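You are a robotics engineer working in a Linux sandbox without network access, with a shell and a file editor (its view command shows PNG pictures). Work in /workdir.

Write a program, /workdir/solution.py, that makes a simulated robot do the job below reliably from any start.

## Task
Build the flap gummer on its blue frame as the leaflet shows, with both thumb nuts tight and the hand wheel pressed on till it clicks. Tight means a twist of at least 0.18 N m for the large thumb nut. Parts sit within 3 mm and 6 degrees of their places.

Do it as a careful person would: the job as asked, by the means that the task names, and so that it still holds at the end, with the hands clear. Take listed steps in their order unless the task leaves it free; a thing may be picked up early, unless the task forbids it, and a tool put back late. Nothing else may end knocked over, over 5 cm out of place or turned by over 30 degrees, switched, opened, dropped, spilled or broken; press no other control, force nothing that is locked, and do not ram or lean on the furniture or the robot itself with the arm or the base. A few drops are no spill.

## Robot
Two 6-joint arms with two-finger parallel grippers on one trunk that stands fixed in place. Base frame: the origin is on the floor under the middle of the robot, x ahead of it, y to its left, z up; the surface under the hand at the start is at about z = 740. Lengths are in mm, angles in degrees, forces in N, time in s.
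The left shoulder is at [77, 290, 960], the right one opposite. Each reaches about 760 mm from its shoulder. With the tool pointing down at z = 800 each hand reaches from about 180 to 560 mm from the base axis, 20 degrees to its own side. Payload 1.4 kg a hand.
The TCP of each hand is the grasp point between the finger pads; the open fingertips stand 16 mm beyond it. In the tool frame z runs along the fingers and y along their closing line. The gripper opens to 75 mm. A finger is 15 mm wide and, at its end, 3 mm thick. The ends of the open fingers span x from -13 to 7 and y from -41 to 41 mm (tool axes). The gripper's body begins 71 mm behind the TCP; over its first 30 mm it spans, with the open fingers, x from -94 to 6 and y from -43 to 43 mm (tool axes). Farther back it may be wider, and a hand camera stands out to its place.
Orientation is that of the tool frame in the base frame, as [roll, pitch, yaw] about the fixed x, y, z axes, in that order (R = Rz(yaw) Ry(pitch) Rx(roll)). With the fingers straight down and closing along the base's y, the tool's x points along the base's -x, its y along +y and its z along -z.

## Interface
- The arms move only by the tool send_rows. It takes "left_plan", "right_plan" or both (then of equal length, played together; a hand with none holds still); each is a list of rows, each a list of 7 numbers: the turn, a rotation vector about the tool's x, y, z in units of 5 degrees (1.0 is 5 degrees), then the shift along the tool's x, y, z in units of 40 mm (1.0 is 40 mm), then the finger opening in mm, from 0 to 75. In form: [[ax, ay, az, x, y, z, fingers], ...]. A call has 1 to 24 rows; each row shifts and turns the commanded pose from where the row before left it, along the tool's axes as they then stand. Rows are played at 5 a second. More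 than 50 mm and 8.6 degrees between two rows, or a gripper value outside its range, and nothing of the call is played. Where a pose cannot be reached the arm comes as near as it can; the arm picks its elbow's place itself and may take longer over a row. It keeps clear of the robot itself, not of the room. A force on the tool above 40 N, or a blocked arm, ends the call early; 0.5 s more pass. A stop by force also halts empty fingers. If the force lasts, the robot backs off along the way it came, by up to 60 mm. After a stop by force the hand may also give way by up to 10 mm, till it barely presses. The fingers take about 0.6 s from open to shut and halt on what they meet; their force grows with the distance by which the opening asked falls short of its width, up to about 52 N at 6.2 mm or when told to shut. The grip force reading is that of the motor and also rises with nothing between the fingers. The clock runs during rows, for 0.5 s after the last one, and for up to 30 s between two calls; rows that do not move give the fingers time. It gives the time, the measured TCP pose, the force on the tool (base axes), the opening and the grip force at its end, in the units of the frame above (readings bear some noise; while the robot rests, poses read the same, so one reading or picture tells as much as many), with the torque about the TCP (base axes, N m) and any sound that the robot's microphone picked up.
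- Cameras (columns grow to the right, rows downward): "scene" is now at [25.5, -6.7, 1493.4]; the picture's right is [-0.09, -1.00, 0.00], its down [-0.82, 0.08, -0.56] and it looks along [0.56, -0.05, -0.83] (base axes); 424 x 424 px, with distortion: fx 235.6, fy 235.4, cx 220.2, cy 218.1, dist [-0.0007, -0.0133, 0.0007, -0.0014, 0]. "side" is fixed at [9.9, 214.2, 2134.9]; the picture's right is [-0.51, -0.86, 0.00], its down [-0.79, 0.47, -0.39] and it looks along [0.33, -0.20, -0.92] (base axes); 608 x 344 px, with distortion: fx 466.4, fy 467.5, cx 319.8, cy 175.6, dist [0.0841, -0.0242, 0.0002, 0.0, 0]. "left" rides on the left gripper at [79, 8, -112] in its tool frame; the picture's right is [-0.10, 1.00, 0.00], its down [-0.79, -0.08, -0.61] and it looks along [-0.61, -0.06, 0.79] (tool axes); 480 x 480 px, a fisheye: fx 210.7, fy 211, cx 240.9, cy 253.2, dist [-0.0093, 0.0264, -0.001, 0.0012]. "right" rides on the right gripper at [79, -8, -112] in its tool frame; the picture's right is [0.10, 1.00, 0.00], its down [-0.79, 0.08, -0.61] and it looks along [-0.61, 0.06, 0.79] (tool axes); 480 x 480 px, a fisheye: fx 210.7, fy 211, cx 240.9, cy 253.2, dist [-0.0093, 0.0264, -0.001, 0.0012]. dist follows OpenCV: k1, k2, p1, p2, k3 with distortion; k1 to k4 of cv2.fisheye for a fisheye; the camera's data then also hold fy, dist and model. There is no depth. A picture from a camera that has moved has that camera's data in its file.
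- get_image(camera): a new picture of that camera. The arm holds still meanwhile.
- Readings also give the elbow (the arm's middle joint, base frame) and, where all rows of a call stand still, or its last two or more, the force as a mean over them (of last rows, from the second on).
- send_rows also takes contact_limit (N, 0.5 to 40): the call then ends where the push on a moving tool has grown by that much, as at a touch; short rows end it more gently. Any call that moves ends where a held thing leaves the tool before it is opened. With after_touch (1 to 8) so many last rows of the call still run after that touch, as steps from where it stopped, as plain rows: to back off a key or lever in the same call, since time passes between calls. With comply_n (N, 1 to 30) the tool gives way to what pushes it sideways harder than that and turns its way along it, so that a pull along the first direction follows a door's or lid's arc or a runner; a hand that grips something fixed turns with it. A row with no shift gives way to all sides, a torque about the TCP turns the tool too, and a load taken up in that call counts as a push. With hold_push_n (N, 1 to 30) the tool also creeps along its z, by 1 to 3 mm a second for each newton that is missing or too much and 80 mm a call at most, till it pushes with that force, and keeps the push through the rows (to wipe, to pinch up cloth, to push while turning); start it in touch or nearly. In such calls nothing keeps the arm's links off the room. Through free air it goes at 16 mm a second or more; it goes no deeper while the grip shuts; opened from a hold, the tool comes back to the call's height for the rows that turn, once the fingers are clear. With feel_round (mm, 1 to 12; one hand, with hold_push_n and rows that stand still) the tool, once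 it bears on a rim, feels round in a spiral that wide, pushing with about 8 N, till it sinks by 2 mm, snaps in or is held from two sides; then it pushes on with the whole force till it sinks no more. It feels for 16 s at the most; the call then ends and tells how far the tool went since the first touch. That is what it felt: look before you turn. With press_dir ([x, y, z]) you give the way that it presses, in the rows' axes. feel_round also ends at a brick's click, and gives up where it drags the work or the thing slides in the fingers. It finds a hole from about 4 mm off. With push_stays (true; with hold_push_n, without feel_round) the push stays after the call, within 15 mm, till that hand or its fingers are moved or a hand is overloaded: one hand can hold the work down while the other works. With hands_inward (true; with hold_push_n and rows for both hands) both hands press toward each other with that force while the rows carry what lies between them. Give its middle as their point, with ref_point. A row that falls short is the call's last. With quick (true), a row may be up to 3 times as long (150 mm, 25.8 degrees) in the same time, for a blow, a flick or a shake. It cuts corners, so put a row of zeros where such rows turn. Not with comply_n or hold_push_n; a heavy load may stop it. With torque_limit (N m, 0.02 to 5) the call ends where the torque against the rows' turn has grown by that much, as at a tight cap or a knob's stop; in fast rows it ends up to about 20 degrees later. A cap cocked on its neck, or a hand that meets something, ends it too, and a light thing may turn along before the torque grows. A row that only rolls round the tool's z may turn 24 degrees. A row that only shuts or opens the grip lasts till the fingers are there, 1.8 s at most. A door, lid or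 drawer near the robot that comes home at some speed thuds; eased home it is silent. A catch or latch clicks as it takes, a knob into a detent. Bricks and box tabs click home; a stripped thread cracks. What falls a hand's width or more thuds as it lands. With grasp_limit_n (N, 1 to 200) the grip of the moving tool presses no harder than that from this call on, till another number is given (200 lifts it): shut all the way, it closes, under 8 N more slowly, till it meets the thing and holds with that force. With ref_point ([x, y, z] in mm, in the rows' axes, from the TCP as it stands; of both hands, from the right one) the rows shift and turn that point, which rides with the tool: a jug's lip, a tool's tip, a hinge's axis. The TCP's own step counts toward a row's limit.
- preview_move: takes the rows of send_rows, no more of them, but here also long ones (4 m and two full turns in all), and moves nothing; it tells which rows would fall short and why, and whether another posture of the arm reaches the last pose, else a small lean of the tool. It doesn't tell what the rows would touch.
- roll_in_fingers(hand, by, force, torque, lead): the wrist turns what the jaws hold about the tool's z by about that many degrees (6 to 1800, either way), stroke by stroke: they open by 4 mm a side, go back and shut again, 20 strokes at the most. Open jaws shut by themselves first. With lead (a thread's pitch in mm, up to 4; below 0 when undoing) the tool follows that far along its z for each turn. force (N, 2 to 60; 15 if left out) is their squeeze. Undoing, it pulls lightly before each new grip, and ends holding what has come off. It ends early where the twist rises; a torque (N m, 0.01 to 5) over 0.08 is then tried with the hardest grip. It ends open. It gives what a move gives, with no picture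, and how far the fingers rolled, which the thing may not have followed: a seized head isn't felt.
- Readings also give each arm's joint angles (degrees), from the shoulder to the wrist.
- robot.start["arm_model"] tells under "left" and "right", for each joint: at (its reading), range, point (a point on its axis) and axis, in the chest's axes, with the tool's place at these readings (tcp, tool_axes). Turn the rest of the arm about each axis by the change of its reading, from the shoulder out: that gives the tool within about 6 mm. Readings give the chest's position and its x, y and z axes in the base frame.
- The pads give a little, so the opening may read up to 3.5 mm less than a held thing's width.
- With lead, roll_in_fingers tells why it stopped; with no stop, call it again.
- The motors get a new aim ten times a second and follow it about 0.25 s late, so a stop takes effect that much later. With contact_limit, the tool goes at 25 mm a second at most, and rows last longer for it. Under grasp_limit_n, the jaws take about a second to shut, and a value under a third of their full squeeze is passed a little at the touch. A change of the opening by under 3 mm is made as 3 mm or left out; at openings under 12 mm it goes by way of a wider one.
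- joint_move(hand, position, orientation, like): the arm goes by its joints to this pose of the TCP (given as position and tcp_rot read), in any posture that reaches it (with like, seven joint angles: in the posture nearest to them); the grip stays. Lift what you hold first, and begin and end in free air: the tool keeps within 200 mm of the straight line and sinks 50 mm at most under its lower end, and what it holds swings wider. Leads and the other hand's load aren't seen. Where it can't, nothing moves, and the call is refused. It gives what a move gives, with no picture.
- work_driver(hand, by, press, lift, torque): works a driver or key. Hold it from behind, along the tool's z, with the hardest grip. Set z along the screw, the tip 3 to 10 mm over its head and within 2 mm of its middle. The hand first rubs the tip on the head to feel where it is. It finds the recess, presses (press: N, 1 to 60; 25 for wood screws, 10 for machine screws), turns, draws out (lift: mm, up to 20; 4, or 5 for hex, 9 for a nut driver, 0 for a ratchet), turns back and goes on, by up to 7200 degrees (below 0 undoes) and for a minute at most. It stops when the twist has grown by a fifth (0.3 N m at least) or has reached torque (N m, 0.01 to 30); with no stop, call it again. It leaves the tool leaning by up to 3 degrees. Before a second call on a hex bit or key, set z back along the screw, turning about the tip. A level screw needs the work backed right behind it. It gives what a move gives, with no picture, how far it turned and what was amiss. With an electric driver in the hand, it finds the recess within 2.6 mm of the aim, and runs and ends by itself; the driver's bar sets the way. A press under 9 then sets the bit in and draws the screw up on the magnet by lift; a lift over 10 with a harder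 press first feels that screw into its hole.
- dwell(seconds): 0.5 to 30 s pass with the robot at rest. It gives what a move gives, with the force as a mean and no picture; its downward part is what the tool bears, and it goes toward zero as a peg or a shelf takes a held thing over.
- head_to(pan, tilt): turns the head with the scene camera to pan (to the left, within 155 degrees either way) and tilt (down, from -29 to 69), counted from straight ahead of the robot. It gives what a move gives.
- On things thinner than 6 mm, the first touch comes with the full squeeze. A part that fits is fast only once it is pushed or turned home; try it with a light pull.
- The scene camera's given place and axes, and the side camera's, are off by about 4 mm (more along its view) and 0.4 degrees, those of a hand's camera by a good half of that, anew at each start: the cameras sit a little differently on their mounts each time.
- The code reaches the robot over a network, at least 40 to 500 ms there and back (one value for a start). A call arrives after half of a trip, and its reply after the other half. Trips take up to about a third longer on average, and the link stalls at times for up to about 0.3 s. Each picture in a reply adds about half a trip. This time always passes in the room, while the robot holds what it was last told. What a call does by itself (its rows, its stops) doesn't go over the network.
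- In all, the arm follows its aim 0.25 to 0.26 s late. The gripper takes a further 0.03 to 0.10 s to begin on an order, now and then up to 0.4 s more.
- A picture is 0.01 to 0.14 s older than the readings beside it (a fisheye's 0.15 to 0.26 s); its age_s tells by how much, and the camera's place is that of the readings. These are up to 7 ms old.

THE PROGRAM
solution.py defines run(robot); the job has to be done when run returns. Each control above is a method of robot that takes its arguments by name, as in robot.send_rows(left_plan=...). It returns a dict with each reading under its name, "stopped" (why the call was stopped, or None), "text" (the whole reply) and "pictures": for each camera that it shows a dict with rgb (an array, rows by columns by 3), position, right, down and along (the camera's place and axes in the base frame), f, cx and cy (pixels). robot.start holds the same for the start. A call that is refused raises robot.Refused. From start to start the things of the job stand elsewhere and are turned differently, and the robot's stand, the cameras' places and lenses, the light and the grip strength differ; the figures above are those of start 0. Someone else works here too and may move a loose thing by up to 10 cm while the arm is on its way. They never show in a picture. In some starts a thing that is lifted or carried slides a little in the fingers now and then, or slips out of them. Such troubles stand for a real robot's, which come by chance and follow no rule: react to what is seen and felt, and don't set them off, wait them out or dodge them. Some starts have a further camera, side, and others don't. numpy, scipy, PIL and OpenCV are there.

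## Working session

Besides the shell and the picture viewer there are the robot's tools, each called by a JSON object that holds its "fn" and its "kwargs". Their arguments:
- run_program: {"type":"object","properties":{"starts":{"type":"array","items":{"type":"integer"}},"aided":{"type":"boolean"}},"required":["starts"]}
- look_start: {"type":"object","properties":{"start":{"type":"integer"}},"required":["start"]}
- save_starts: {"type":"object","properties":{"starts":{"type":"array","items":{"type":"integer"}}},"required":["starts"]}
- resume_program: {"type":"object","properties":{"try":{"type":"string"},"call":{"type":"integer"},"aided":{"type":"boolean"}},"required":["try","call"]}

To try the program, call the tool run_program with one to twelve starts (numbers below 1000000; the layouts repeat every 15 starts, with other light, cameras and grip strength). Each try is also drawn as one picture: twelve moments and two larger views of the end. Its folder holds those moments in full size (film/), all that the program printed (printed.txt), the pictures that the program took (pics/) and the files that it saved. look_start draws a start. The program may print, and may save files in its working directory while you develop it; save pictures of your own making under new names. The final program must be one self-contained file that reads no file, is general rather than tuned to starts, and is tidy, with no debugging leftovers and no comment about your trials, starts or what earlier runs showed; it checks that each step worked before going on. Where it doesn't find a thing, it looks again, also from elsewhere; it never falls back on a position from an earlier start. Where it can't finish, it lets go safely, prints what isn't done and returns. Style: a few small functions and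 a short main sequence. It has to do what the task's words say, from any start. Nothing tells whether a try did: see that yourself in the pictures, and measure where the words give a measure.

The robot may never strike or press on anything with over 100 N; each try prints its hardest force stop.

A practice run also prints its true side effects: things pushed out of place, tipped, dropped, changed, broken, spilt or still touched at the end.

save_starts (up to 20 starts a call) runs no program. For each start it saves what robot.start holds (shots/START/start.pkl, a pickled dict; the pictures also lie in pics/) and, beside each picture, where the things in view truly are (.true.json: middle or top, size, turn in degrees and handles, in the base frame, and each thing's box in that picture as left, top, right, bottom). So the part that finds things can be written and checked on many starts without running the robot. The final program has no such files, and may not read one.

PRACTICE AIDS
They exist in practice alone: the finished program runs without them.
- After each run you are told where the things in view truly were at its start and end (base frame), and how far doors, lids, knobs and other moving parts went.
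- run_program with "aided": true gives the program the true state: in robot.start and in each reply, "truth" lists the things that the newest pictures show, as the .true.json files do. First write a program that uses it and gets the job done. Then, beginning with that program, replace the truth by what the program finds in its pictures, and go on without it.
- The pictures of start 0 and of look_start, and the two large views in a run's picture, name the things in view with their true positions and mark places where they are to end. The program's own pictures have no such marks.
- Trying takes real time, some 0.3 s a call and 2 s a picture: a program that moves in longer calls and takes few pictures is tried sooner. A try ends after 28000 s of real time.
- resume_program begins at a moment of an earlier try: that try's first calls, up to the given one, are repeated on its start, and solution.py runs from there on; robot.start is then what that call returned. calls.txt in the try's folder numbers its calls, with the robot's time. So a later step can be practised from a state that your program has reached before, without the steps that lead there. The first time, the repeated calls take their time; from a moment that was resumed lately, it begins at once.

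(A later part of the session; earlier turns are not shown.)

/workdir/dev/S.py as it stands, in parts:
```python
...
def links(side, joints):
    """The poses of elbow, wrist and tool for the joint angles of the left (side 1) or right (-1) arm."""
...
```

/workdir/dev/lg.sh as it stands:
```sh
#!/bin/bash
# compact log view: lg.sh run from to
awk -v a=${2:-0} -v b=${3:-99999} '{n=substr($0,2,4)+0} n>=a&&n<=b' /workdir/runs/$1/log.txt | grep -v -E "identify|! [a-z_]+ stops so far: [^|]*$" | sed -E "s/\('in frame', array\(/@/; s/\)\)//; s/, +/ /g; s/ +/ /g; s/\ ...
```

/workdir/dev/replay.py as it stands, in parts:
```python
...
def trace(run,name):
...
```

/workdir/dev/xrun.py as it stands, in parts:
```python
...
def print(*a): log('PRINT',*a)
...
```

```bash
cd /workdir; cat > /tmp/a.py <<'E'
from replay import *
import sys
def zs(run,name,lo,hi):
    T=trace(run,name);side=1 if name=='left' else -1
    for (_,_,_,q0,_),(n,fn,A,q,r) in zip(T,T[1:]):
        if lo<=n<=hi: print(n,len(A),'z',r[name+'_position'],'aim z',links(side,A[-2:])[2][:,2,3].round(1),'lead',(A[-2]-q0) if len(A)>1 else '','moved',q-q0,'F',r[name+'_force'])
zs(sys.argv[1],sys.argv[2],int(sys.argv[3]),int(sys.argv[4]))
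E
cp /tmp/a.py dev/zs.py; ./py dev/zs.py 021_start53 right 88 100; N=14 dev/lg.sh 021_start53 92 101;  ./py dev/zs.py 021_start84 left 277 281
```

```text
88 7 z [299.4, -612.2, 803.7] aim z [792.3 806.9] lead [ -1.83   7.55   7.39 -12.74   1.01   1.15] moved [ -1.27   6.18   6.9  -11.94   0.22   0.82] F [0.7, 0.3, -1.6]
89 1 z [299.1, -612.4, 803.7] aim z [806.9] lead  moved [-0.06  0.08 -0.14  0.16  0.02 -0.04] F [-0.3, -0.2, -1.5]
91 9 z [300.0, -609.4, 784.3] aim z [770.2 785.6] lead [-1.    3.19  2.8  -5.34  2.92 -0.02] moved [-0.25  1.56  2.1  -4.04  1.55  0.03] F [-0.3, -0.4, 0.3]
92 9 z [299.5, -609.9, 783.5] aim z [756.7 773. ] lead [-0.79  3.32  1.39 -3.64  1.44 -0.02] moved [-0.1   0.1   0.04 -0.14  0.    0.1 ] F [0.8, 1.3, 7.7]
93 15 z [300.9, -608.9, 924.2] aim z [943.2 927. ] lead [ -0.01 -13.02 -17.93  28.82  -0.02  -0.02] moved [  0.28 -10.77 -16.9   27.8   -0.08  -0.28] F [-0.8, 0.5, -1.6]
94 24 z [281.0, 2.3, 844.8] aim z [870.4 837.1] lead [100.44   5.64   3.02 -12.    -2.04 -71.38] moved [100.59   6.89   7.29 -15.64  -0.85 -71.11] F [0.1, 1.0, 1.3]
95 6 z [278.0, -4.3, 799.7] aim z [790.3 805.2] lead [-0.15  5.32  5.1  -8.14 -1.19 -0.27] moved [-0.23  4.09  4.59 -7.27  0.08  0.04] F [-0.4, 1.0, -0.7]
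96 1 z [278.0, -4.4, 799.8] aim z [805.2] lead  moved [-0.01 -0.03  0.02  0.01  0.    0.01] F [-1.1, 0.4, -0.5]
98 7 z [281.0, -5.5, 788.7] aim z [778.5 792.6] lead [-1.12  1.61  2.68 -4.68  1.59  0.83] moved [-0.6   0.38  2.04 -3.61  0.31  0.19] F [-0.7, -0.4, -1.4]
99 8 z [282.6, -2.8, 784.1] aim z [767.  780.6] lead [-0.15  2.63  1.31 -3.27 -1.36  0.07] moved [ 0.06  0.6   0.06 -1.27 -0.05 -0.06] F [-0.9, 0.3, 4.0]
100 4 z [282.7, -2.7, 784.4] aim z [786.2 786.2] lead [-0.15 -0.26 -0.15  0.02  0.07  0.07] moved [-0.   -0.01 -0.06  0.07  0.    0.  ] F [0.5, 0.6, 0.4]
92 set_down TROUBLE something is in the way of the block
92 PRINT Trying again since something is in the way of the block.
97 fit block 0.63 moved [-0.1 1 0.1 -0.7 -0.1 -8.4] @[-0.4 -1.2 -34.9 -23.6 -176.7 19.1] TRUE [-23.5 -177.9] foot 15 tilt 1
98 lower off [-0.2 0.1 0 0.1 0.3 -0] 
100 grip 0/200 -> 26.0 60.3 z 45.7 F [0.5 0.6 0.4]
101 grip 48/200 -> 47.8 0.2 z 45.7 F [-0.3 0.5 -0.6]
277 8 z [451.9, 163.4, 772.4] aim z [774.8 781.3] lead [-0.77  5.26 -2.51 -4.64  1.25 -0.98] moved [-0.21  4.03 -1.35 -2.45  0.31 -0.18] F [0.7, -0.2, -1.7]
278 8 z [459.3, 159.4, 759.0] aim z [760.2 766.9] lead [-1.17  5.34 -2.99 -4.56  1.82 -0.08] moved [-0.5   4.03 -1.89 -2.39  0.69 -0.02] F [-0.3, 0.2, -0.8]
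279 8 z [469.0, 155.2, 758.6] aim z [747.1 754.3] lead [-0.73  4.15 -1.18 -4.79  1.32 -0.08] moved [-0.12  2.02 -0.25 -4.8  -0.06  0.08] F [-0.7, -0.3, 1.3]
280 15 z [470.8, 155.1, 904.8] aim z [928.4 911.3] lead [  0.02 -28.94  -9.    34.11  -0.07  -0.08] moved [  0.08 -26.85  -7.5   33.52  -0.11  -0.03] F [-1.8, 1.1, -1.4]
281 21 z [707.5, 376.6, 789.3] aim z [778.5 804. ] lead [ 29.24  69.81 -94.32  36.07 -19.39 -23.93] moved [ 29.11  68.61 -94.32  37.38 -19.89 -23.08] F [1.2, 0.4, -1.5]
```

```bash
cd /workdir; C=0 G=4 S=420 ./py dev/show.py 021_start84 99 110 115 126 135 276 306 315; N=60 dev/lg.sh 021_start84 95 110; N=200 dev/lg.sh 021_start84 135 310 | grep -v "fit \|settle" | head -70
```

```text
95 survey 21 missing [] offsets [-0.1 -0.5 0.2 1.1 -0.7 2.2] [-1.1 -0.6 1 2.8 1.5 0.1] cpu39
95 CHECKPOINT nearer
95 FAR table [789 293 131] 729.2255035850001 inf
98 fit table 0.82 moved [-0.3 0 0 1.4 -6.1 5] z 19.0 
99 grip 0/200 -> 0.0 40.5 z 119.7 F [-3.7 0.8 0.1]
103 lower off [0.4 -0.1 0.1 -1.1 -2.4 0.4] 
104 dip 14.0 went 3.6 F [-2.6 -0.7 1.5]
105 push lead [0.5 2.2 1.5 6 0.4 1] short [-0.3 -0.8 0 -0.4 -1 -0.5] off [1.3 1 -0.8 4.3 -10.7 3.3] gap 0.0 F [1.2 0.3 4.8] [-0.07 -0.06 0.05]
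106 grip 0/200 -> 0.0 41.2 z 31.5 F [0.7 -0.2 1.1]
107 grip 20/200 -> 19.8 0.2 z 38.9 F [-2.3 -1.2 0.7]
109 grip 75/200 -> 74.9 0.0 z 77.6 F [-3.7 0.2 0.0]
110 fit table 0.46 moved [-0.4 2.5 0.6 -11.8 -2.4 3] z 17.0 
110 draw_nearer 
110 FAR after [(array([748 322 133]) np.float64(47.82858710700985]
110 CHECKPOINT 15
110 plan table 41.2 l w56 t45 c5 [761 337]>[128 760] q[92 32 45 -118 -21 -26] || l w56 t10 c0 [128 760]>[392 366] q[10 24 23 -54 -7 -57] 
137 lower off [-2.3 -3.1 1.6 7.4 -4 4.7] 
138 set_down TROUBLE something is in the way of the table
139 grip 0/200 -> 55.0 53.8 z 31.7 F [3.3 1.0 -1.4]
140 grip 75/200 -> 74.9 0.2 z 26.9 F [6.1 1.5 -0.6]
148 search 20 missing ['table'] offsets [-0.1 -0.5 0.2 1.1 -0.7 2.2] [-1.1 -0.6 1 2.8 1.5 0.1] cpu9
148 recover cpu9
259 survey 21 missing [] offsets [0.3 -0.4 0 1.2 -0.6 2.4] [-0.6 0 0.3 2.6 0.2 -2.5] cpu55
259 plan table 33.9 l w56 t45 c5 [756 338]>[508 128] q[-17 33 46 -123 -9 -12] || l w56 t10 c0 [508 128]>[392 370] q[10 24 23 -54 -8 -57] 
267 dip 12.3 went 9.1 F [-2.5 -0.6 -0.1]
267 along sight -6.3
271 dip 35.3 went 27.0 F [1.0 -0.6 3.3]
271 along sight -0.7
272 grip 0/200 -> 55.4 54.5 z 26.5 F [-1.3 0.1 1.5]
273 pick True 
278 lower off [0.1 -0.1 -0.1 -0.7 1.1 -0.4] 
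279 set_down TROUBLE something is in the way of the table
279 PRINT Trying again since something is in the way of the table.
284 lower off [-0.4 0.3 0.3 -1.5 3.2 -2.7] 
286 grip 0/200 -> 55.4 53.4 z 27.3 F [-1.4 -0.8 -0.5]
287 grip 75/200 -> 74.9 0.1 z 27.3 F [1.9 -0.2 -0.8]
288 set_down 
288 recover 
288 plan table 45.0 l w56 t45 c5 [768 357]>[264 876] q[82 59 -14 -77 -34 -45] || l w56 t40 c0 [264 876]>[392 370] q[24 16 39 -73 -36 -66] 
297 dip 11.1 went 6.1 F [1.5 1.1 -0.4]
297 along sight -4.5
300 dip 19.5 went 7.4 F [3.2 0.3 2.8]
300 along sight 2.2
301 grip 0/200 -> 55.0 53.2 z 33.1 F [3.4 1.1 0.8]
302 pick True 
309 lower off [-0.5 -0.7 0.2 -5.7 3.6 -3.4] 
310 set_down TROUBLE something is in the way of the table
310 PRINT Trying again since something is in the way of the table.
```

View /tmp/o.png

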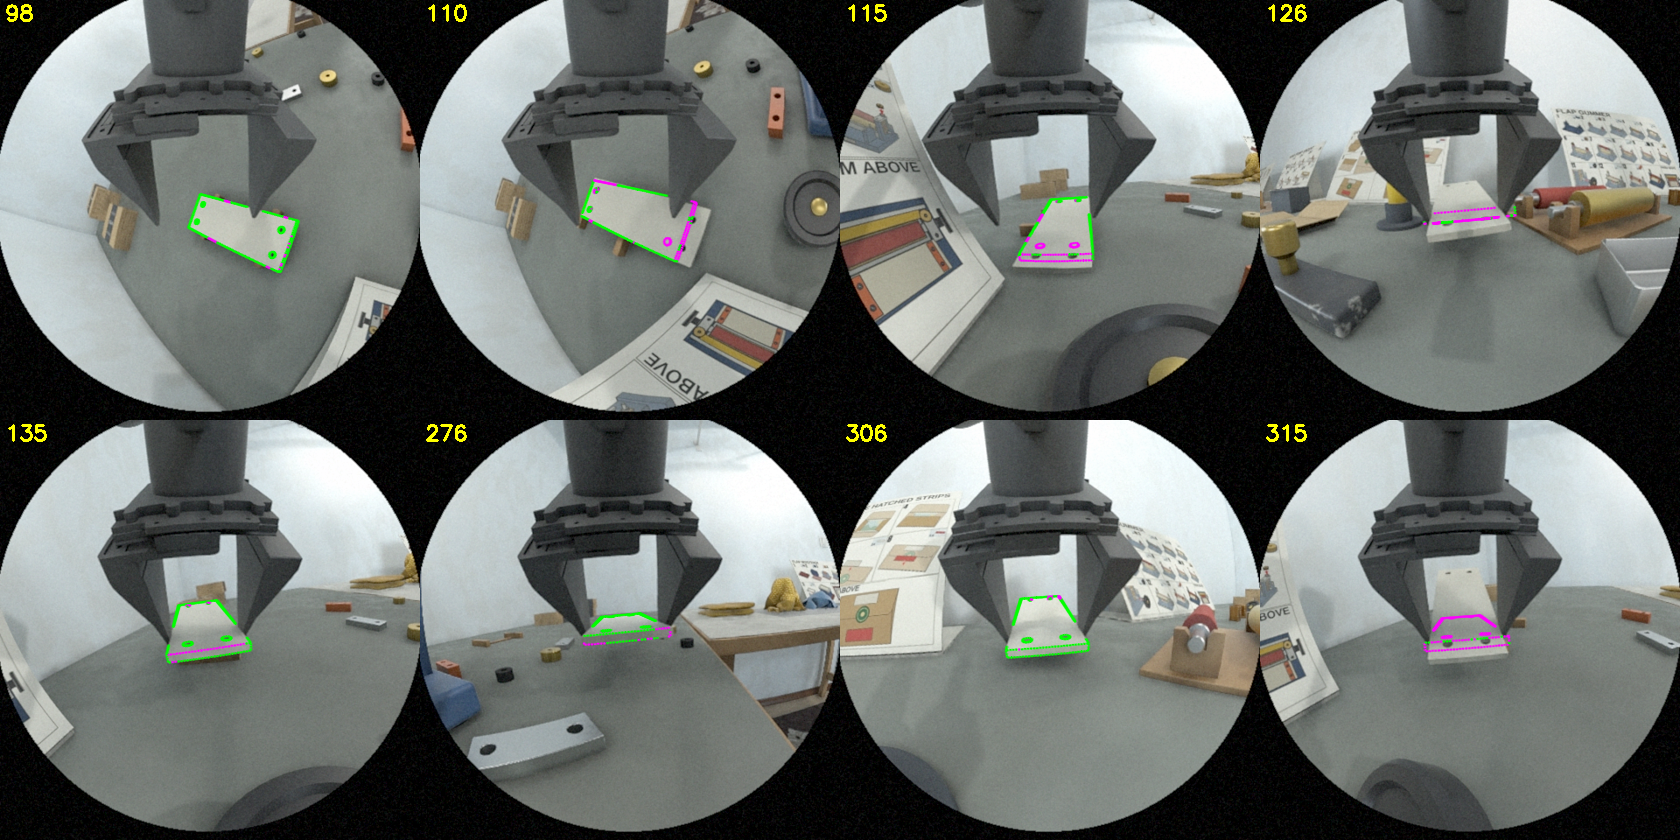

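```bash
cd /workdir; N=130 W=150 dev/lg.sh 021_start18 328 420 | grep -v "fit frame"
```

```text
328 fit brass roller 0.49 moved [0 0.5 0.2 -0.1 0 -2] @[0 0.5 0.1 -0.1 14.9 52.6] TRUE [9.5 15.9] foot 32 tilt 90
328 fit brass roller 0.48 moved [0 0.1 0.1 0.2 1.4 -7.1] @[0 0.1 0.1 0.2 14.9 53.3] TRUE [9.5 15.9] foot 32 tilt 90
328 fit brass roller 0.43 moved [0 2.5 0.4 -0.8 2.9 -12] @[0 2.5 -0.3 -0.8 15.1 54.1] TRUE [9.5 15.9] foot 32 tilt 90
328 fit brass roller 0.22 moved [-0.1 3.4 -0.5 1.1 4 -8.6] @[-0.1 3.2 -1.4 1.1 17.1 65.2] TRUE [9.5 15.9] foot 32 tilt 90
328 fit brass roller 0.26 moved [0 0.1 1.3 2.2 -0.7 -0.7] @[0 0.4 1.2 2.2 14.5 84] TRUE [9.5 15.9] foot 32 tilt 90
328 see_mounted [0 0.5 0.2 0.5 -0.1 -2] 
328 mount 
328 CHECKPOINT 14
328 plan wheel 15.7 l w54 t40 c0 [358 -153]>[429 162] q[4 52 6 -47 -47 75] 
331 fit wheel 0.78 moved [-1.1 -0.5 0 5.9 -2 5.3] z 5.3 
333 fit wheel 0.59 moved [0.8 1.2 0 -0.5 -0.3 -0.1] z 5.2 
335 settle 1 calls left [0 -0.1 0 0.3 -0.3 1.1]
336 grip 0/200 -> 52.6 55.7 z 28.8 F [-0.6 0.2 0.0]
337 pick True 
341 fit wheel 0.54 moved [-0.7 -0.3 0 -6.6 0.2 3.3] @[-0.6 90.1 0.6 140.8 14.4 74.1] 
343 lower off [0 0 -0.2 -0.9 2.1 1.7] 
344 fit wheel 0.53 moved [0.1 0.7 0 -4.5 -0.3 1] @[0.1 90.7 0.2 125.2 17.2 57.2] 
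347 settle 3 calls left [0 0.2 0.1 -0.4 -0.4 -0]
348 fit wheel 0.50 moved [-0.2 -0.2 0 2.2 0.2 -0.5] @[-0.3 89.8 -0.1 123 15.2 52.3] 
351 settle 3 calls left [0.2 -0.2 -0.6 0.4 -0.1 0.3]
352 fit wheel 0.49 moved [0.1 0.2 0 -1.6 -0.3 0.3] @[-0.2 90.4 0.5 123.4 15.4 55.8] 
358 settle 6 calls left [0 0 0.5 0.3 -0.2 -0.8]
359 fit wheel 0.50 moved [-0.2 0.1 0 -0.8 0 0.2] @[0.2 90.1 -0.2 120.3 15.8 56.1] 
365 settle 6 calls left [-0.7 -0.6 -0.3 -1.2 -3.1 0.1]
366 fit wheel 0.47 moved [0.1 0.1 0 0.4 -0.1 -0.1] @[0.4 89.4 0.6 121.1 14.4 54.1] 
366 fit wheel 0.47 moved [0.1 0.1 0 4.8 0 0] @[0.3 89.5 0.7 121.2 14.4 54.6] 
366 fit wheel 0.48 moved [0.1 0 0 -4 -0.1 -0.3] @[0.4 89.3 0.6 120.9 14.4 53.4] 
366 fit wheel 0.21 moved [-0.2 -0.7 0 2.4 0.2 -2.9] @[0.1 88.7 0.9 113.3 14.6 51.9] 
366 fit wheel 0.31 moved [-0.4 3.6 0 -0.4 0.1 -1.5] @[-0.2 81 0.8 117.7 14.6 51.4] 
366 fit wheel 0.36 moved [-0.2 -1.2 0 -10.1 0.5 2] @[0.2 100.1 1.1 127.6 14.7 66.6] 
372 settle 6 calls left [-0.6 0 0.3 -1.2 -3.3 0.7]
373 fit wheel 0.49 moved [0 0.1 0 -0.6 0 0.2] @[0.2 89.5 -0.1 121.6 14.6 54.4] 
379 settle 6 calls left [-0.6 -0.3 0.2 -1.9 -4.8 0.3]
380 fit wheel 0.49 moved [0.1 0 0 0.6 -0.1 -0.2] @[0.5 89.4 0.1 120.8 13.9 53.7] 
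386 settle 6 calls left [-0.7 -0.7 -0.2 -2.7 -6.6 0.5]
387 fit wheel 0.46 moved [0 -0.3 0 3 0.4 -0.6] @[0.5 89.1 0.8 120.3 13.8 51.1] 
387 fit wheel 0.47 moved [0.1 0.1 0 4.5 0 0.1] @[0.6 89.4 0.7 121 13.4 54.6] 
387 fit wheel 0.44 moved [-0.1 -0.6 0 0.4 0.3 -1.1] @[0.4 88.7 0.9 119.8 13.7 48.7] 
387 fit wheel 0.20 moved [-0.4 -0.6 0 0.9 0.2 -2.4] @[0.1 88.7 1.1 113.5 13.5 53.1] 
387 fit wheel 0.32 moved [-0.5 3.5 0 -0.7 0.3 -1.5] @[0 80.9 0.9 117.5 13.7 51.3] 
387 fit wheel 0.31 moved [0.2 7.8 0 -2.9 0.6 -1.8] @[0.6 109.1 0.9 122.1 13.8 60] 
393 settle 6 calls left [-1.1 -0.4 0.4 -1.4 -7 3.1]
394 fit wheel 0.50 moved [0.1 0 0 0.9 0.1 -0.3] @[0.7 88.9 0.1 120.9 14.7 50.6] 
400 settle 6 calls left [-1.3 -0.4 0.5 -1.4 -8.2 4.1]
400 thread False 
401 lower off [-0.3 1.3 -0.6 5.1 1.6 -0] 
402 fit wheel 0.57 moved [-0.1 0.4 0 -2.9 0.2 0.7] @[0.4 91.7 0.7 122.5 17.1 61.7] 
408 settle 6 calls left [-0.4 -0.6 0.3 1.2 1 -0.9]
409 fit wheel 0.48 moved [0.1 -0.1 0 1.5 0.1 -0.4] @[0.8 89.5 0.2 121.6 16.7 53.9] 
409 fit wheel 0.48 moved [0.1 0.2 0 4.1 0.1 0.2] @[0.8 89.8 0.2 122.1 16.6 56.3] 
409 fit wheel 0.47 moved [-0.1 -0.4 0 -1.3 -0.1 -0.9] @[0.7 89.2 0.3 121.1 16.5 51.6] 
409 fit wheel 0.19 moved [-0.2 -0.9 0 1.3 0.1 -2.5] @[0.6 88.7 0.4 114.4 16.7 54] 
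409 fit wheel 0.31 moved [-0.6 3 0 1.7 0 -2.8] @[0.1 80.6 0.5 117.9 16.7 50] 
409 fit wheel 0.41 moved [0.1 -3 0 -4.1 0.7 2.4] @[0.9 98.7 0.4 127.3 17.1 61.7] 
412 settle 3 calls left [-0.2 -0.5 0.2 0.4 0 0.1]
413 fit wheel 0.50 moved [-0.1 -0.1 0 0.6 -0.1 -0.1] @[0.5 89.7 0.3 122.9 15.7 53.9] 
414 settle 1 calls left [-0.4 -1 0 0 0 -0.1]
415 fit wheel 0.50 moved [0 0.3 0 -3.6 0.3 0.8] @[0.8 90 0.8 120.8 15.7 58.3] 
```

```bash
cd /workdir; N=130 W=150 dev/lg.sh 021_start53 272 341 | grep -v "fit frame"
```

```text
272 fit brass roller 0.52 moved [0 -0.9 0.1 1.4 -0.1 -3.1] @[0 -0.9 -0.1 1.4 16.1 51.5] TRUE [7.2 16] foot 36 tilt 90
272 fit brass roller 0.50 moved [0 0.4 0 0.2 -1.4 -6.3] @[0 0.4 0.1 0.2 15.7 54] TRUE [7.2 16] foot 36 tilt 90
272 fit brass roller 0.41 moved [0 -0.8 0.2 0.2 -2.5 -9.2] @[0 -0.8 0 0.2 15.3 57] TRUE [7.2 16] foot 36 tilt 90
272 fit brass roller 0.25 moved [0 -3.1 0.9 -0.8 -2.5 -5.2] @[0 -3.2 0.1 -0.8 14.3 68.8] TRUE [7.2 16] foot 36 tilt 90
272 fit brass roller 0.28 moved [0 0.5 1.3 0.1 0.9 -3.7] @[0 0.2 1.4 0.1 17.2 81.2] TRUE [7.2 16] foot 36 tilt 90
272 see_mounted [0 -0.9 0.1 0.8 -1.3 -3] 
272 mount 
272 CHECKPOINT 14
272 plan wheel 15.8 r w54 t30 c0 [408 -202]>[427 -104] q[1 56 5 -49 57 -76] 
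279 fit wheel 0.76 moved [0.4 0.2 0 1.3 1.7 -0.5] z -0.5 
281 fit wheel 0.69 moved [0.8 0.3 0 0.4 1 0.1] z -0.4 
284 settle 2 calls left [0.7 -0.1 -0.2 0.7 0.8 -0.3]
285 grip 0/200 -> 52.4 59.4 z 25.7 F [-0.2 0.2 0.3]
286 pick True 
290 fit wheel 0.66 moved [-1.1 -1 0 -1.5 -0.2 -4.7] @[-1.2 89.2 0.4 132.2 15.4 70.9] 
291 lower off [-0.6 0.1 -0.6 3.4 2.9 -2.9] 
292 fit wheel 0.65 moved [-0.3 0 0 0 -0.1 -0] @[0.6 90.1 0.6 126 18.3 58.9] 
297 settle 5 calls left [1.2 0.4 -0.9 -0.3 0.1 -0.2]
298 fit wheel 0.67 moved [-0.1 0.1 0 -0.5 -0.2 0.3] @[-0.5 88.9 0.9 123.4 15.5 55.3] 
302 settle 4 calls left [1.4 -0.4 -0.8 0 -0.1 -0]
303 fit wheel 0.66 moved [0 -0.2 0 0.3 0 -0.2] @[-1.1 88.5 0.1 122.7 15.5 54.2] 
305 settle 2 calls left [1.5 -0.5 -1 0.1 0.1 -0.5]
306 fit wheel 0.67 moved [-0.1 -0.1 0 0.2 0 -0.1] @[-1.4 88.5 0.2 120 15.3 54.7] 
312 settle 6 calls left [1.6 -1 -0.9 -0.6 1.1 0]
313 fit wheel 0.67 moved [0 0 0 0.1 0 -0] @[-1.6 88.5 -0.3 119.2 15.9 54.5] 
319 settle 6 calls left [1.7 -0.3 -1.1 -1.5 2.7 -0.6]
320 fit wheel 0.66 moved [0.1 0 0 0.1 0 -0.1] @[-1.2 88.4 0.3 118.9 16.5 55.1] 
326 settle 6 calls left [1.4 0.3 -1.9 0.1 -0.6 0]
327 fit wheel 0.67 moved [0 0.2 0 -0.2 0 0.1] @[-1.5 88.7 1.6 113.5 15.3 54.7] 
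333 settle 6 calls left [1.6 0 -1.8 -0.6 -0.3 -0.6]
333 thread True 
334 push lead [1.1 0.1 0.1 0.4 1.1 -0] short [-0.6 -0.2 0.3 -0.1 -0.1 0.2] off [0.5 0.1 -0.1 1.8 -0.1 3.6] gap 52.2 F [3.0 -3.0 -0.9] [-0.1 0.04 -0.07
335 push lead [2.3 0.1 0.2 0.8 2.2 -0] short [0.1 -0.2 0 -0.3 -0.4 0.1] off [0 0.4 0.5 0.1 -0.3 -0.6] gap 52.2 F [0.0 -8.1 0.0] [0.0 -0.02 -0.12]
336 push lead [3.4 0.2 0.3 1.2 3.2 -0] short [0 0.1 0 -0.4 0.1 0.3] off [0.1 -0.1 0.6 0.4 -0.4 -0.6] gap 52.2 F [3.7 -12.0 0.7] [-0.05 0.0 -0.04]
337 ! send_rows heard: snap
337 push lead [4.5 0.2 0.4 1.5 4.5 -0] short [0.1 0 -0.2 -0.3 -0.4 0.4] off [0 0.5 0.8 0.7 -0.6 -0.7] gap 52.2 F [-0.9 -15.7 0.8] [-0.13 -0.02 -0.22]
337 push_home True 
338 grip 0/200 -> 52.2 59.7 z 64.4 F [-0.4 -1.7 0.2]
339 grip 74/200 -> 74.3 0.0 z 64.4 F [0.4 0.3 0.3]
340 press_on 
340 CHECKPOINT 4
340 plan wiper 15.5 l w8.2 t10 c0 [248 310]>[450 10] q[-38 57 -35 -29 -8 -42] 
```

```bash
cd /workdir; grep -n -A4 '"wheel"\|"brass roller"\|"nut"' src/b_shapes.py | cut -c1-200 | head -50; C=1 G=4 S=420 ./py dev/show.py 021_start18 331 344 366 409; cp /tmp/o.png /tmp/o1.png;  C=1 G=4 S=420 ./py dev/show.py 021_start53 279 298 320 327; ./py -c "
import cv2,numpy as np
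cv2.imwrite('/tmp/o.png',np.vstack([cv2.imread('/tmp/o1.png'),cv2.imread('/tmp/o.png')]))" 2>/dev/null || python3 -c "
import cv2,numpy as np
cv2.imwrite('/tmp/o.png',np.vstack([cv2.imread('/tmp/o1.png'),cv2.imread('/tmp/o.png')]))"; N=400 W=130 dev/lg.sh 021_start18 1315 1504 | grep "plan\|thread\|push\|pick" | head -30
```

```text
134:    "brass roller": Shape(axle(69, 17, "brass"), axle(78.2, 7.6), axle(102.8, 4.9), axle((102, 106), 7.3),
135-                          axle((106, 119), 3.7)),
136-    "red roller": Shape(axle(69, 13.9, "red"), axle(78.2, 7.6), axle(102.8, 4.9)),
137-    "wiper": Shape(box(100, 4.05, (0, 22), "steel"), box(81.5, (-20.25, -4.05), (5, 6.6), "yellow")),
138-    "cap": Shape(box(11, 28.9, (0, 8.4), "steel"), hole(0, -20, 8.4, 3.35), hole(0, 20, 8.4, 3.35)),
--
140:    "nut": Shape(peg(0, 0, (0, 12.1), 12.5, "brass"), hole(0, 0, 12.1, 2.95)),
141:    "wheel": Shape(peg(0, 0, (15, 23), 27, "black"), peg(0, 0, (0, 15), 9, "black"), peg(0, 0, (22, 23.2), 6, "brass")),
142-    "table": Shape(box(79.9, 28, (0, 5.8), "cream"), *[hole(s * 66, t * 14, 5.8, 3.4) for s in BOTH for t in BOTH]),
143-    "fence": Shape(box(7, 25.8, (0, 15.6), "orange"), hole(0, -14, 15.6, 3.4), hole(0, 14, 15.6, 3.4)),
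144-    "mount": Shape(box((-60, 175), 435, (0, 160), "black"), step=20),
145-    "rest": Shape(*[box((s * 42, s * 54), 37, (0, 14), "wood") for s in BOTH]),
1325 plan wheel 20.0 l w54 t30 c0 [365 -180]>[425 154] q[-2 53 -7 -24 -57 -99] 
1335 pick True 
1391 thread False 
1440 thread False 
1497 thread True 
1498 push lead [-1.1 0.1 0.1 0.5 -2.8 0] short [0.4 -0.3 0.1 0.5 0.2 -0.2] off [0.1 -0.1 0.3 -0.4 1.3 3.3] gap 52.4 F [-0.6 4.3 -1
1499 push lead [-2.2 0.1 0.2 0.9 -5.6 0] short [-0.1 0 -0.4 0.8 0.2 -0] off [-0.3 -0.2 0.2 1.3 1.1 0.3] gap 52.4 F [-1.9 7.8 -0.4]
1500 push lead [-3.3 0.1 0.3 1.3 -8.3 0] short [0 -0.1 0.2 0.1 -0.2 -0.2] off [-0.1 0.2 0 0.3 1 -0.5] gap 52.4 F [2.8 12.3 -1.9] [
1501 push lead [-4.3 0.2 0.3 1.6 -11.2 0] short [-0.1 0.1 -0.4 0.8 0.3 -0.3] off [-0.3 -0.3 0 0.5 0.8 0.6] gap 52.4 F [-1.2 15.8 -
1501 push_home True 
```

View /tmp/o.png

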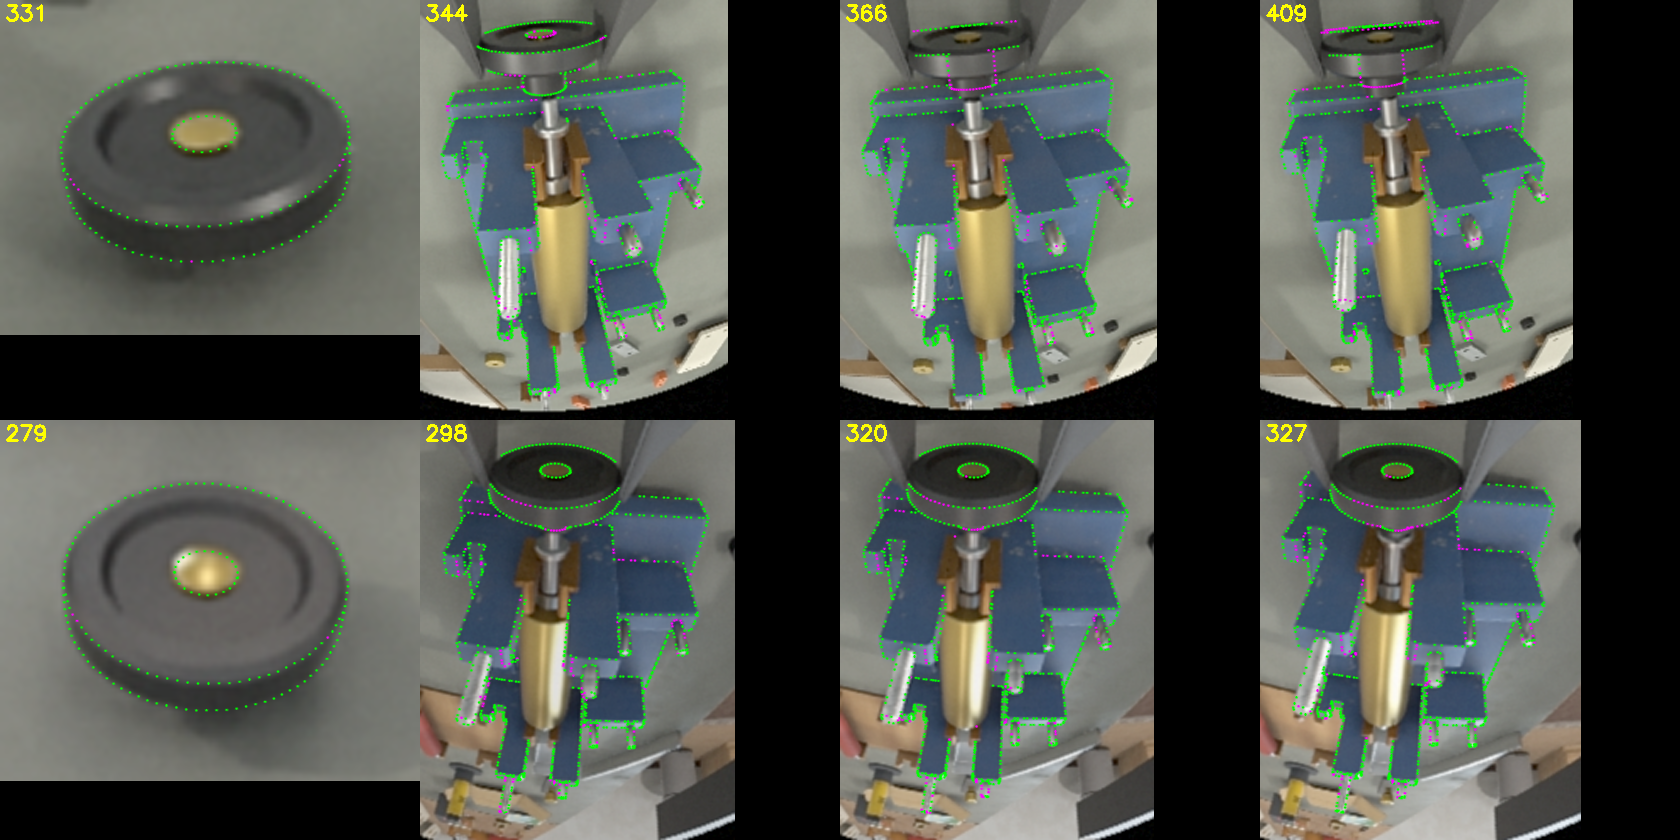

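```bash
cd /workdir; N=70 W=140 dev/lg.sh 021_start47 283 340 | grep -v "fit frame"; N=400 W=140 dev/lg.sh 021_start47 381 423 | grep -v "fit frame\|settle" | head -40
```

```text
286 fit cap 0.64 moved [0 0.5 0.1 0.2 0.3 1.8] z 1.8 
288 fit cap 0.57 moved [-0.2 0.9 0.2 -0.2 0.4 -0.3] z 1.5 
290 settle 1 calls left [0.1 0.5 -0.1 -0.2 1 0]
291 dip 12.5 went 2.8 F [-2.1 0.9 3.3]
291 along sight 0.2
292 grip 0/200 -> 57.6 53.6 z 20.4 F [0.7 -0.6 0.4]
293 pick True 
296 fit cap 0.59 moved [0 -0.4 0 -0.3 -0.3 -0] @[-0.5 0.4 0 -90.3 14.6 168.4] TRUE [-88 15.4] foot 168 tilt 1
298 lower off [0 0.3 -0.3 1.5 0.7 -0.6] 
299 fit cap 0.45 moved [0 -0.3 0 0.1 -0.2 -0] @[0 0 0.3 -88.5 15 144.6] TRUE [-89.3 14.9] foot 144 tilt 1
299 fit cap 0.18 moved [0.1 6.1 -0.1 -0.2 0 -0] @[-0.1 -6.4 0.2 -83.2 14.8 144.6] TRUE [-89.3 14.9] foot 144 tilt 1
299 fit cap 0.46 moved [0 -15.3 -0.1 0.8 0.1 -0] @[0 15.1 0.2 -94.2 14.6 144.5] TRUE [-89.3 14.9] foot 144 tilt 1
299 fit cap 0.45 moved [0 -0.4 0 0.2 -0.2 -0] @[0 0.1 0.3 -88.6 14.9 144.3] TRUE [-89.3 14.9] foot 144 tilt 1
299 fit cap 0.46 moved [0 9.9 0 -1.1 -0.2 -0] @[0 1.9 0.3 -89.2 15 144] TRUE [-89.3 14.9] foot 144 tilt 1
299 fit cap 0.53 moved [-0.1 -4.2 0.1 1.6 -0.5 0] @[0.1 -8 0.3 -88.2 15.2 145] TRUE [-89.3 14.9] foot 144 tilt 1
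301 settle 2 calls left [0.3 -1.2 0 0 -0.4 0]
302 dip 20.4 went 19.7 F [0.7 -0.4 -0.9]
302 enter 
303 lower off [-0.1 0.2 0.1 0.7 0.5 0.6] 
304 fit cap 0.46 moved [0 0 0.1 0 -0.2 -0] @[0 -0.2 0 -89.2 15.1 126.4] TRUE [-88.9 15.8] foot 125 tilt 1
304 fit cap 0.15 moved [0 11.5 0.2 -1.8 0 -0.1] @[0 -11.7 0.1 -82.4 14.9 126.4] TRUE [-88.9 15.8] foot 125 tilt 1
304 fit cap 0.61 moved [0 -15.5 -0.1 0.8 0.3 -0] @[0 15.3 -0.2 -95.1 14.6 126.4] TRUE [-88.9 15.8] foot 125 tilt 1
304 fit cap 0.47 moved [0 -0.1 0.1 0.2 -0.2 -0] @[0 -0.1 0 -89.4 15.1 126.2] TRUE [-88.9 15.8] foot 125 tilt 1
304 fit cap 0.48 moved [-0.1 10.3 0.1 -1.2 -0.1 -0] @[0 1.5 0 -90 15 125.8] TRUE [-88.9 15.8] foot 125 tilt 1
304 fit cap 0.48 moved [0 -3.8 -0.1 1.4 -0.3 0] @[-0.1 -8.4 -0.2 -88.9 15.2 126.8] TRUE [-88.9 15.8] foot 125 tilt 1
310 settle 6 calls left [0.2 0.1 -0.9 0 -0.3 0]
311 fit cap 0.52 moved [0 -1 0 0.1 -0.1 0] @[-6.5 4.8 0.9 -93.2 9.1 162.3] TRUE [-89.4 10.5] foot 157 tilt 13
312 settle 1 calls left [1 0.6 -0.7 -0.2 -0.1 0]
313 dip 54.1 went 24.0 F [0.3 -2.7 12.0]
314 lower off [-1.5 -0.4 -0.4 2.7 2 -12.1] 
315 fit cap 0.58 moved [0 0 0 0 0.1 0] @[-1.5 0.4 0 -91 12.9 139.4] TRUE [-88 13.1] foot 137 tilt 17
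318 settle 3 calls left [-0.6 -1.9 0 0.6 0.1 0]
319 dip 33.6 went 4.1 F [4.4 -4.5 14.1]
320 lower off [-2.2 -1.1 -0.2 2.1 2.7 -12.9] 
321 fit cap 0.58 moved [0 -0.1 0 0 0.1 -0] @[-2.1 1.2 -0.5 -92.1 12 140] TRUE [-88 13.1] foot 137 tilt 16
327 settle 6 calls left [-0.1 -0.7 0.2 0.5 0.1 0]
328 dip 33.5 went 3.8 F [1.5 -4.1 14.2]
329 lower off [-1.7 0.4 0.4 0.1 4 -13.8] 
330 fit cap 0.56 moved [0 0 0 0 0 -0] @[-1.5 -0.4 -0.9 -93.7 10.9 140.2] TRUE [-89.4 12.7] foot 137 tilt 17
334 settle 4 calls left [-0.5 -1.3 -1.8 -0.6 0.3 0]
335 fit cap 0.59 moved [0 -0.1 0 0 0 -0] @[-2.3 0.9 1.8 -91.4 10.9 141] TRUE [-86.7 11.3] foot 138 tilt 16
337 settle 2 calls left [-0.3 -1.4 -1.6 -0.7 0 0]
338 dip 32.2 went 3.5 F [2.3 -4.1 15.4]
339 lower off [-2.4 -1 -0.4 1.5 3.7 -12] 
340 fit cap 0.56 moved [0 0 0 0 0 -0] @[-2.4 1.1 -0.3 -92.3 10.9 139] TRUE [-87.6 11.8] foot 137 tilt 16
340 settle 0 calls left [-0.1 -0.7 0.3 0.4 0 0]
381 dip 33.6 went 4.3 F [0.6 -3.4 15.7]
381 enter TROUBLE the cap does not go in
381 mount TROUBLE the cap does not go in
381 PRINT Trying again since the cap does not go in.
385 fit cap 0.50 moved [0.1 -0.1 -0.1 -0.1 -0.1 -0] @[1.2 0.2 -8.2 -354.6 217.2 19.4] TRUE [-346.7 219] foot 13 tilt 16
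386 lower off [0 -0.2 -0.5 -0.6 0.9 2.7] 
388 grip 0/200 -> 57.6 53.9 z 23.6 F [-3.9 2.8 2.9]
389 grip 66/200 -> 65.5 0.0 z 23.6 F [-3.2 2.8 1.0]
390 set_down 
390 recover 
390 plan cap 12.3 r w57.8 t0 c0 [343 -566]>[405 -243] q[18 20 17 -42 -1 99] 
390 plan cap 24.0 r w22 t45 c0 [662 -545]>[288 -512] q[-59 31 38 -74 44 90] || r w57.8 t10 c0 [288 -512]>[405 -243] q[23 20 19 -45 -11 94] 
393 fit cap 0.60 moved [0.1 -0.7 0.3 -4.6 0.1 2.9] z 2.9 
395 fit cap 0.55 moved [-0.1 -0.5 0.3 0.5 0 -1.1] z 1.8 
398 dip 12.2 went 3.5 F [-2.0 1.2 4.0]
398 along sight -0.7
399 grip 0/200 -> 57.4 53.8 z 19.2 F [-1.7 1.4 1.5]
400 pick True 
404 fit cap 0.63 moved [0 7.5 -0.1 0.3 0.4 -0] @[0.8 7.1 -0.4 -88.3 15.8 161.8] TRUE [-80.8 16.2] foot 161 tilt 1
406 lower off [-0.2 0 -0.3 0.3 -0.6 0.7] 
407 fit cap 0.63 moved [-0.1 -0.2 -0.1 0.1 0.3 0] @[0.1 -0.3 0.2 -90 15.2 143.3] TRUE [-89.3 14.9] foot 141 tilt 8
409 dip 19.0 went 17.4 F [0.0 0.7 -0.5]
409 enter 
410 lower off [-0.1 0.1 -0.3 0.6 -0.2 0.9] 
411 fit cap 0.64 moved [0 -0.1 -0.1 0 -0.1 -0] @[0 0 0.2 -90.6 15.1 126] TRUE [-89.8 16.3] foot 123 tilt 7
418 dip 16.8 went 13.5 F [-1.2 0.4 -0.4]
418 enter 
419 lower off [0.5 0.8 0.1 0.7 -0.3 -7.3] 
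419 sink True 
420 grip 0/200 -> 57.4 54.0 z 128.1 F [-1.3 -0.4 -1.8]
421 grip 75/200 -> 74.5 0.2 z 128.4 F [0.6 0.8 0.3]
423 fit cap 0.62 moved [0.1 -1.7 0.4 -1 -0.5 3] @[0.1 -1.7 0.4 -91 14.9 111.5] TRUE [-89.8 16.3] foot 110 tilt 0
423 fit cap 0.61 moved [0.2 -1.5 0.5 -1.4 -0.5 -2.3] @[0.2 -1.5 0.5 -91.4 14.9 112.2] TRUE [-89.8 16.3] foot 110 tilt 0
423 fit cap 0.61 moved [0.3 -1.3 0.5 -1.8 -0.4 -7.7] @[0.3 -1.3 0.5 -91.8 15 112.8] TRUE [-89.8 16.3] foot 110 tilt 0
423 fit cap 0.14 moved [0.1 -0.1 -0.4 1 -0.6 0.8] @[0.1 -0.1 -0.4 -89 14.8 129.3] TRUE [-89.8 16.3] foot 110 tilt 0
423 fit cap 0.15 moved [-1.7 3 -0.2 1.4 3.2 -0] @[-1.7 3 -0.2 -88.6 18.6 138.5] TRUE [-89.8 16.3] foot 110 tilt 0
423 see_mounted [0.1 -1.7 0.4 0.9 -0.8 3] 
423 mount 
```

```bash
cd /workdir; N=100 W=150 dev/lg.sh 021_start59 326 450 | grep -v "fit frame" | head -90
```

```text
329 fit nut 0.81 moved [-0.1 -0.3 0 0 -1.2 1.2] z 1.2 
331 fit nut 0.75 moved [-0.1 -0.2 0 0 -0.6 -0.3] z 0.9 
333 settle 1 calls left [-0.1 -0.2 -0.1 0.3 -1.1 0]
334 dip 12.0 went 3.6 F [-1.2 0.1 2.4]
334 along sight -1.0
335 grip 0/200 -> 24.8 56.0 z 19.1 F [1.1 0.0 0.2]
336 pick True 
340 fit nut 0.75 moved [-0.1 -1.4 0 -0.1 -0.1 -0] @[-0.2 1.1 -0.1 -89.6 34.1 164.6] 
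341 lower off [0.1 -0.2 -0.1 -0.7 -1.7 1.4] 
342 fit nut 0.78 moved [-0.1 -0.2 0 0 0 -0] @[0.3 0.3 0 -90.5 37.3 142.7] 
348 settle 6 calls left [0.2 -0.7 -0.2 -1.4 -1.3 0]
349 dip 17.5 went 7.5 F [-5.1 -3.9 -1.2]
349 enter 
351 push lead [0 1.3 0.7 -0.2 0.3 0] short [0.1 0 -0.2 0.2 -0.4 0.2] off [0.2 0.4 0.3 0.7 0 0.6] gap 24.8 F [4.3 3.1 3.2] [-0.33 0.49 0.04]
351 twist -47 arc 165 short [0.1 0 -0.2 0.2 -0.4 0.2] T [-0.33 0.49 0.04] gap 24.8 56.1
352 grip 0/200 -> 24.8 55.4 z 157.0 F [5.0 4.4 1.2]
353 grip 46/200 -> 45.9 0.0 z 157.2 F [3.4 3.2 1.0]
360 lower off [26.1 12.7 -5.8 -2.7 -6 -28.8] 
361 fit nut 0.68 moved [2.2 0.4 0 -0.4 -0.1 0] @[-2.2 0.2 0 -89.6 35.4 133.5] 
361 fit nut 0.67 moved [2 0 0 0.5 0.6 5.1] @[-2 0.5 0 -90.6 35 132.1] 
361 fit nut 0.68 moved [2.1 0.2 0 0.1 0.3 2.8] @[-2.1 0.3 0 -90.1 35.1 132.8] 
361 fit nut 0.68 moved [2.2 0.4 0 -0.5 -0.1 -0.4] @[-2.2 0.1 0 -89.5 35.4 133.6] 
361 see_mounted [2.2 0.4 0 0.1 -0.5 6.5] 
363 settle 2 calls left [-0.1 -1 0.2 10.5 10.2 -23.7]
364 grip 0/20 -> 27.4 0.0 z 169.2 F [1.8 1.7 0.9]
366 push lead [0 1.3 0.8 0.3 0.1 -0.1] short [0.5 1.9 1.7 -2.8 0.3 -0.2] off [-0.7 0 0.5 -10.6 -0.5 -21] gap 0.0 F [2.9 1.8 15.2] [-0.1 0.13 0.02]
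366 twist -202 arc 230 short [0.5 1.9 1.7 -2.8 0.3 -0.2] T [-0.1 0.13 0.02] gap 0.0 19.1
367 grip 45/200 -> 44.9 0.2 z 170.9 F [0.6 0.4 3.2]
371 fit nut 0.06 moved [0.6 1.7 0 1.9 -0.7 0.1] @[-1 -1.5 0 -91.7 36.6 133.6] 
371 fit nut 0.10 moved [-1.4 -0.7 0 -3.3 0.4 -0.7] @[1.5 0.4 0 -87 34.2 126.3] 
371 fit nut 0.10 moved [-0.6 -1.7 0 -3.9 0 -2.4] @[1 1.4 0 -86.3 34.4 127.6] 
371 fit nut 0.06 moved [0.7 1.7 0 1.9 -0.8 -0.2] @[-1.1 -1.5 0 -91.6 36.7 133.8] 
371 see_mounted None 
371 screw_on TROUBLE the nut is not on its stud
371 PRINT Trying again since the nut is not on its stud.
372 grip 45/200 -> 45.1 0.1 z 135.9 F [3.2 3.6 1.2]
373 grip 65/200 -> 64.9 0.1 z 135.7 F [3.0 2.9 1.0]
384 search 21 missing [] offsets [-0.2 -0.3 0.2 1.6 -1.1 -2] [-1.3 -0.1 0.3 4.2 -0.3 -2] 
384 recover 
384 plan nut 20.8 r w25 t30 c0 [491 -673]>[415 22] q[58 44 -16 -36 -29 98] 
384 plan nut inf 
391 fit nut 0.76 moved [0 0 0 5.9 -6.3 1.3] z 1.3 
393 fit nut 0.82 moved [0 0 0 0 -0.4 -0.9] z 0.4 
395 settle 1 calls left [0.5 0 -0.2 0 -0.8 0]
396 dip 11.8 went 1.6 F [-6.0 3.1 2.2]
396 along sight 0.9
397 grip 0/200 -> 24.0 56.3 z 21.3 F [7.4 -2.3 2.0]
398 pick True 
402 fit nut 0.83 moved [0 0.9 0 -1 -0.1 -0] @[0.3 -0.8 -0.2 -87.5 35.2 161.7] 
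403 lower off [0 -0.1 0 0.7 -0.7 -0.7] 
404 fit nut 0.80 moved [0.1 0 0 0 0 -0] @[-0.1 0 0 -90.3 36 144.9] 
405 settle 1 calls left [1.4 -0.3 0 0.1 0.2 0]
406 dip 20.8 went 11.0 F [-2.1 -2.1 1.7]
406 enter 
407 push lead [0 1.3 0.7 0.3 2.8 0] short [0 -0.2 0.7 -0.6 -0.3 0.1] off [-0.2 -0.3 0 -0.6 0.1 -0.9] gap 24.0 F [2.4 5.0 5.7] [0.04 0.06 0.03]
407 twist -2299 arc 15 short [0 -0.2 0.7 -0.6 -0.3 0.1] T [0.04 0.06 0.03] gap 24.0 56.3
408 grip 0/200 -> 24.0 55.7 z 158.6 F [2.1 4.6 2.1]
409 grip 46/200 -> 46.1 0.0 z 158.6 F [1.1 2.5 1.1]
415 lower off [-0.3 -0.1 0 0.2 0.9 0.7] 
416 fit nut 0.68 moved [-0.3 -1.7 0 -0.7 -0.1 1.6] @[-1 1.4 0 -89.6 35.9 135.1] 
416 fit nut 0.57 moved [0.1 -1.9 0 -0.2 0 7.5] @[-1.4 1.3 0 -89.8 35.5 134.5] 
416 fit nut 0.68 moved [-0.3 -1.9 0 -0.3 -0.1 4.8] @[-1.1 1.5 0 -89.8 35.7 134.8] 
416 fit nut 0.68 moved [-0.2 -1.6 0 -0.7 -0.1 1.1] @[-1 1.3 0 -89.6 35.9 135.1] 
416 see_mounted [-0.3 -1.7 0 0.6 -0.3 8.1] 
417 settle 1 calls left [0 0.1 -0.1 -0.7 0.5 0.6]
418 grip 0/20 -> 25.7 15.3 z 145.6 F [-2.0 -0.5 -0.2]
420 push lead [0 1.3 0.7 0.2 0.5 -0] short [0.1 0 -0.6 0.5 -0.9 0.4] off [0.5 0.7 0.5 1.5 -0.8 2.4] gap 25.3 F [2.2 1.3 2.5] [-0.08 0.1 0.02]
420 twist -184 arc 235 short [0.1 0 -0.6 0.5 -0.9 0.4] T [-0.08 0.1 0.02] gap 25.3 16.8
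421 grip 45/200 -> 45.4 0.1 z 144.6 F [1.0 1.3 0.8]
425 fit nut 0.72 moved [-0.5 2.9 0 -1.7 -0.2 -0.1] @[2.4 -1.7 0 -88.9 36.7 135] 
425 fit nut 0.68 moved [0.4 -2.2 0 -1 -0.1 7.4] @[-1.8 1.3 0 -89.3 36.2 134.4] 
425 fit nut 0.69 moved [0.5 -2 0 -1.3 -0.1 4.6] @[-1.8 1.1 0 -89.2 36.4 134.6] 
425 fit nut 0.72 moved [-0.5 2.9 0 -1.6 -0.2 0.9] @[2.4 -1.7 0 -89 36.6 134.9] 
425 see_mounted [-0.5 2.9 0 1.6 -0.7 8] 
427 settle 2 calls left [-0.1 0.2 -0.2 0.2 0 -2.4]
428 grip 0/20 -> 24.8 2.6 z 150.3 F [-4.3 -2.9 0.2]
430 push lead [0 1.3 0.8 0.2 0.5 -0] short [0 -0.2 0.8 -0.6 -0.8 0.2] off [0.3 0.7 0.3 1.9 0 -2.6] gap 24.5 F [3.1 2.4 4.8] [-0.12 0.06 0.0]
430 twist 137 arc 235 short [0 -0.2 0.8 -0.6 -0.8 0.2] T [-0.12 0.06 0.0] gap 24.5 15.9
431 grip 45/200 -> 45.6 0.0 z 152.4 F [0.4 -0.2 -0.2]
435 fit nut 0.73 moved [-0.4 3 0 -1.2 -0.2 -1] @[2.4 -1.9 0 -89.3 36.4 134] 
435 fit nut 0.70 moved [0.4 -2.3 0 -0.4 -0.1 6.3] @[-1.9 1.3 0 -89.8 35.8 133.3] 
435 fit nut 0.71 moved [0.5 -2.1 0 -0.7 -0.1 3.5] @[-1.8 1.1 0 -89.6 36 133.5] 
435 fit nut 0.73 moved [-0.5 3 0 -1.2 -0.2 -0.1] @[2.5 -1.8 0 -89.3 36.4 133.9] 
435 see_mounted [-0.4 3 0 1.2 -0.5 7] 
437 settle 2 calls left [0.4 -0.3 -0.1 1.6 0.5 2.5]
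438 grip 0/20 -> 25.3 16.0 z 143.8 F [1.2 0.3 -0.3]
440 push lead [0 1.3 0.7 0.2 0.5 -0] short [0 -0.2 -0.7 0.6 -0.6 0.1] off [0.4 0.4 0.1 1.3 -1 3.8] gap 25.3 F [0.9 1.2 1.0] [-0.03 0.08 0.04]
440 twist -128 arc 235 short [0 -0.2 -0.7 0.6 -0.6 0.1] T [-0.03 0.08 0.04] gap 25.3 16.3
441 grip 45/200 -> 45.2 0.1 z 143.0 F [1.3 0.2 -0.7]
```

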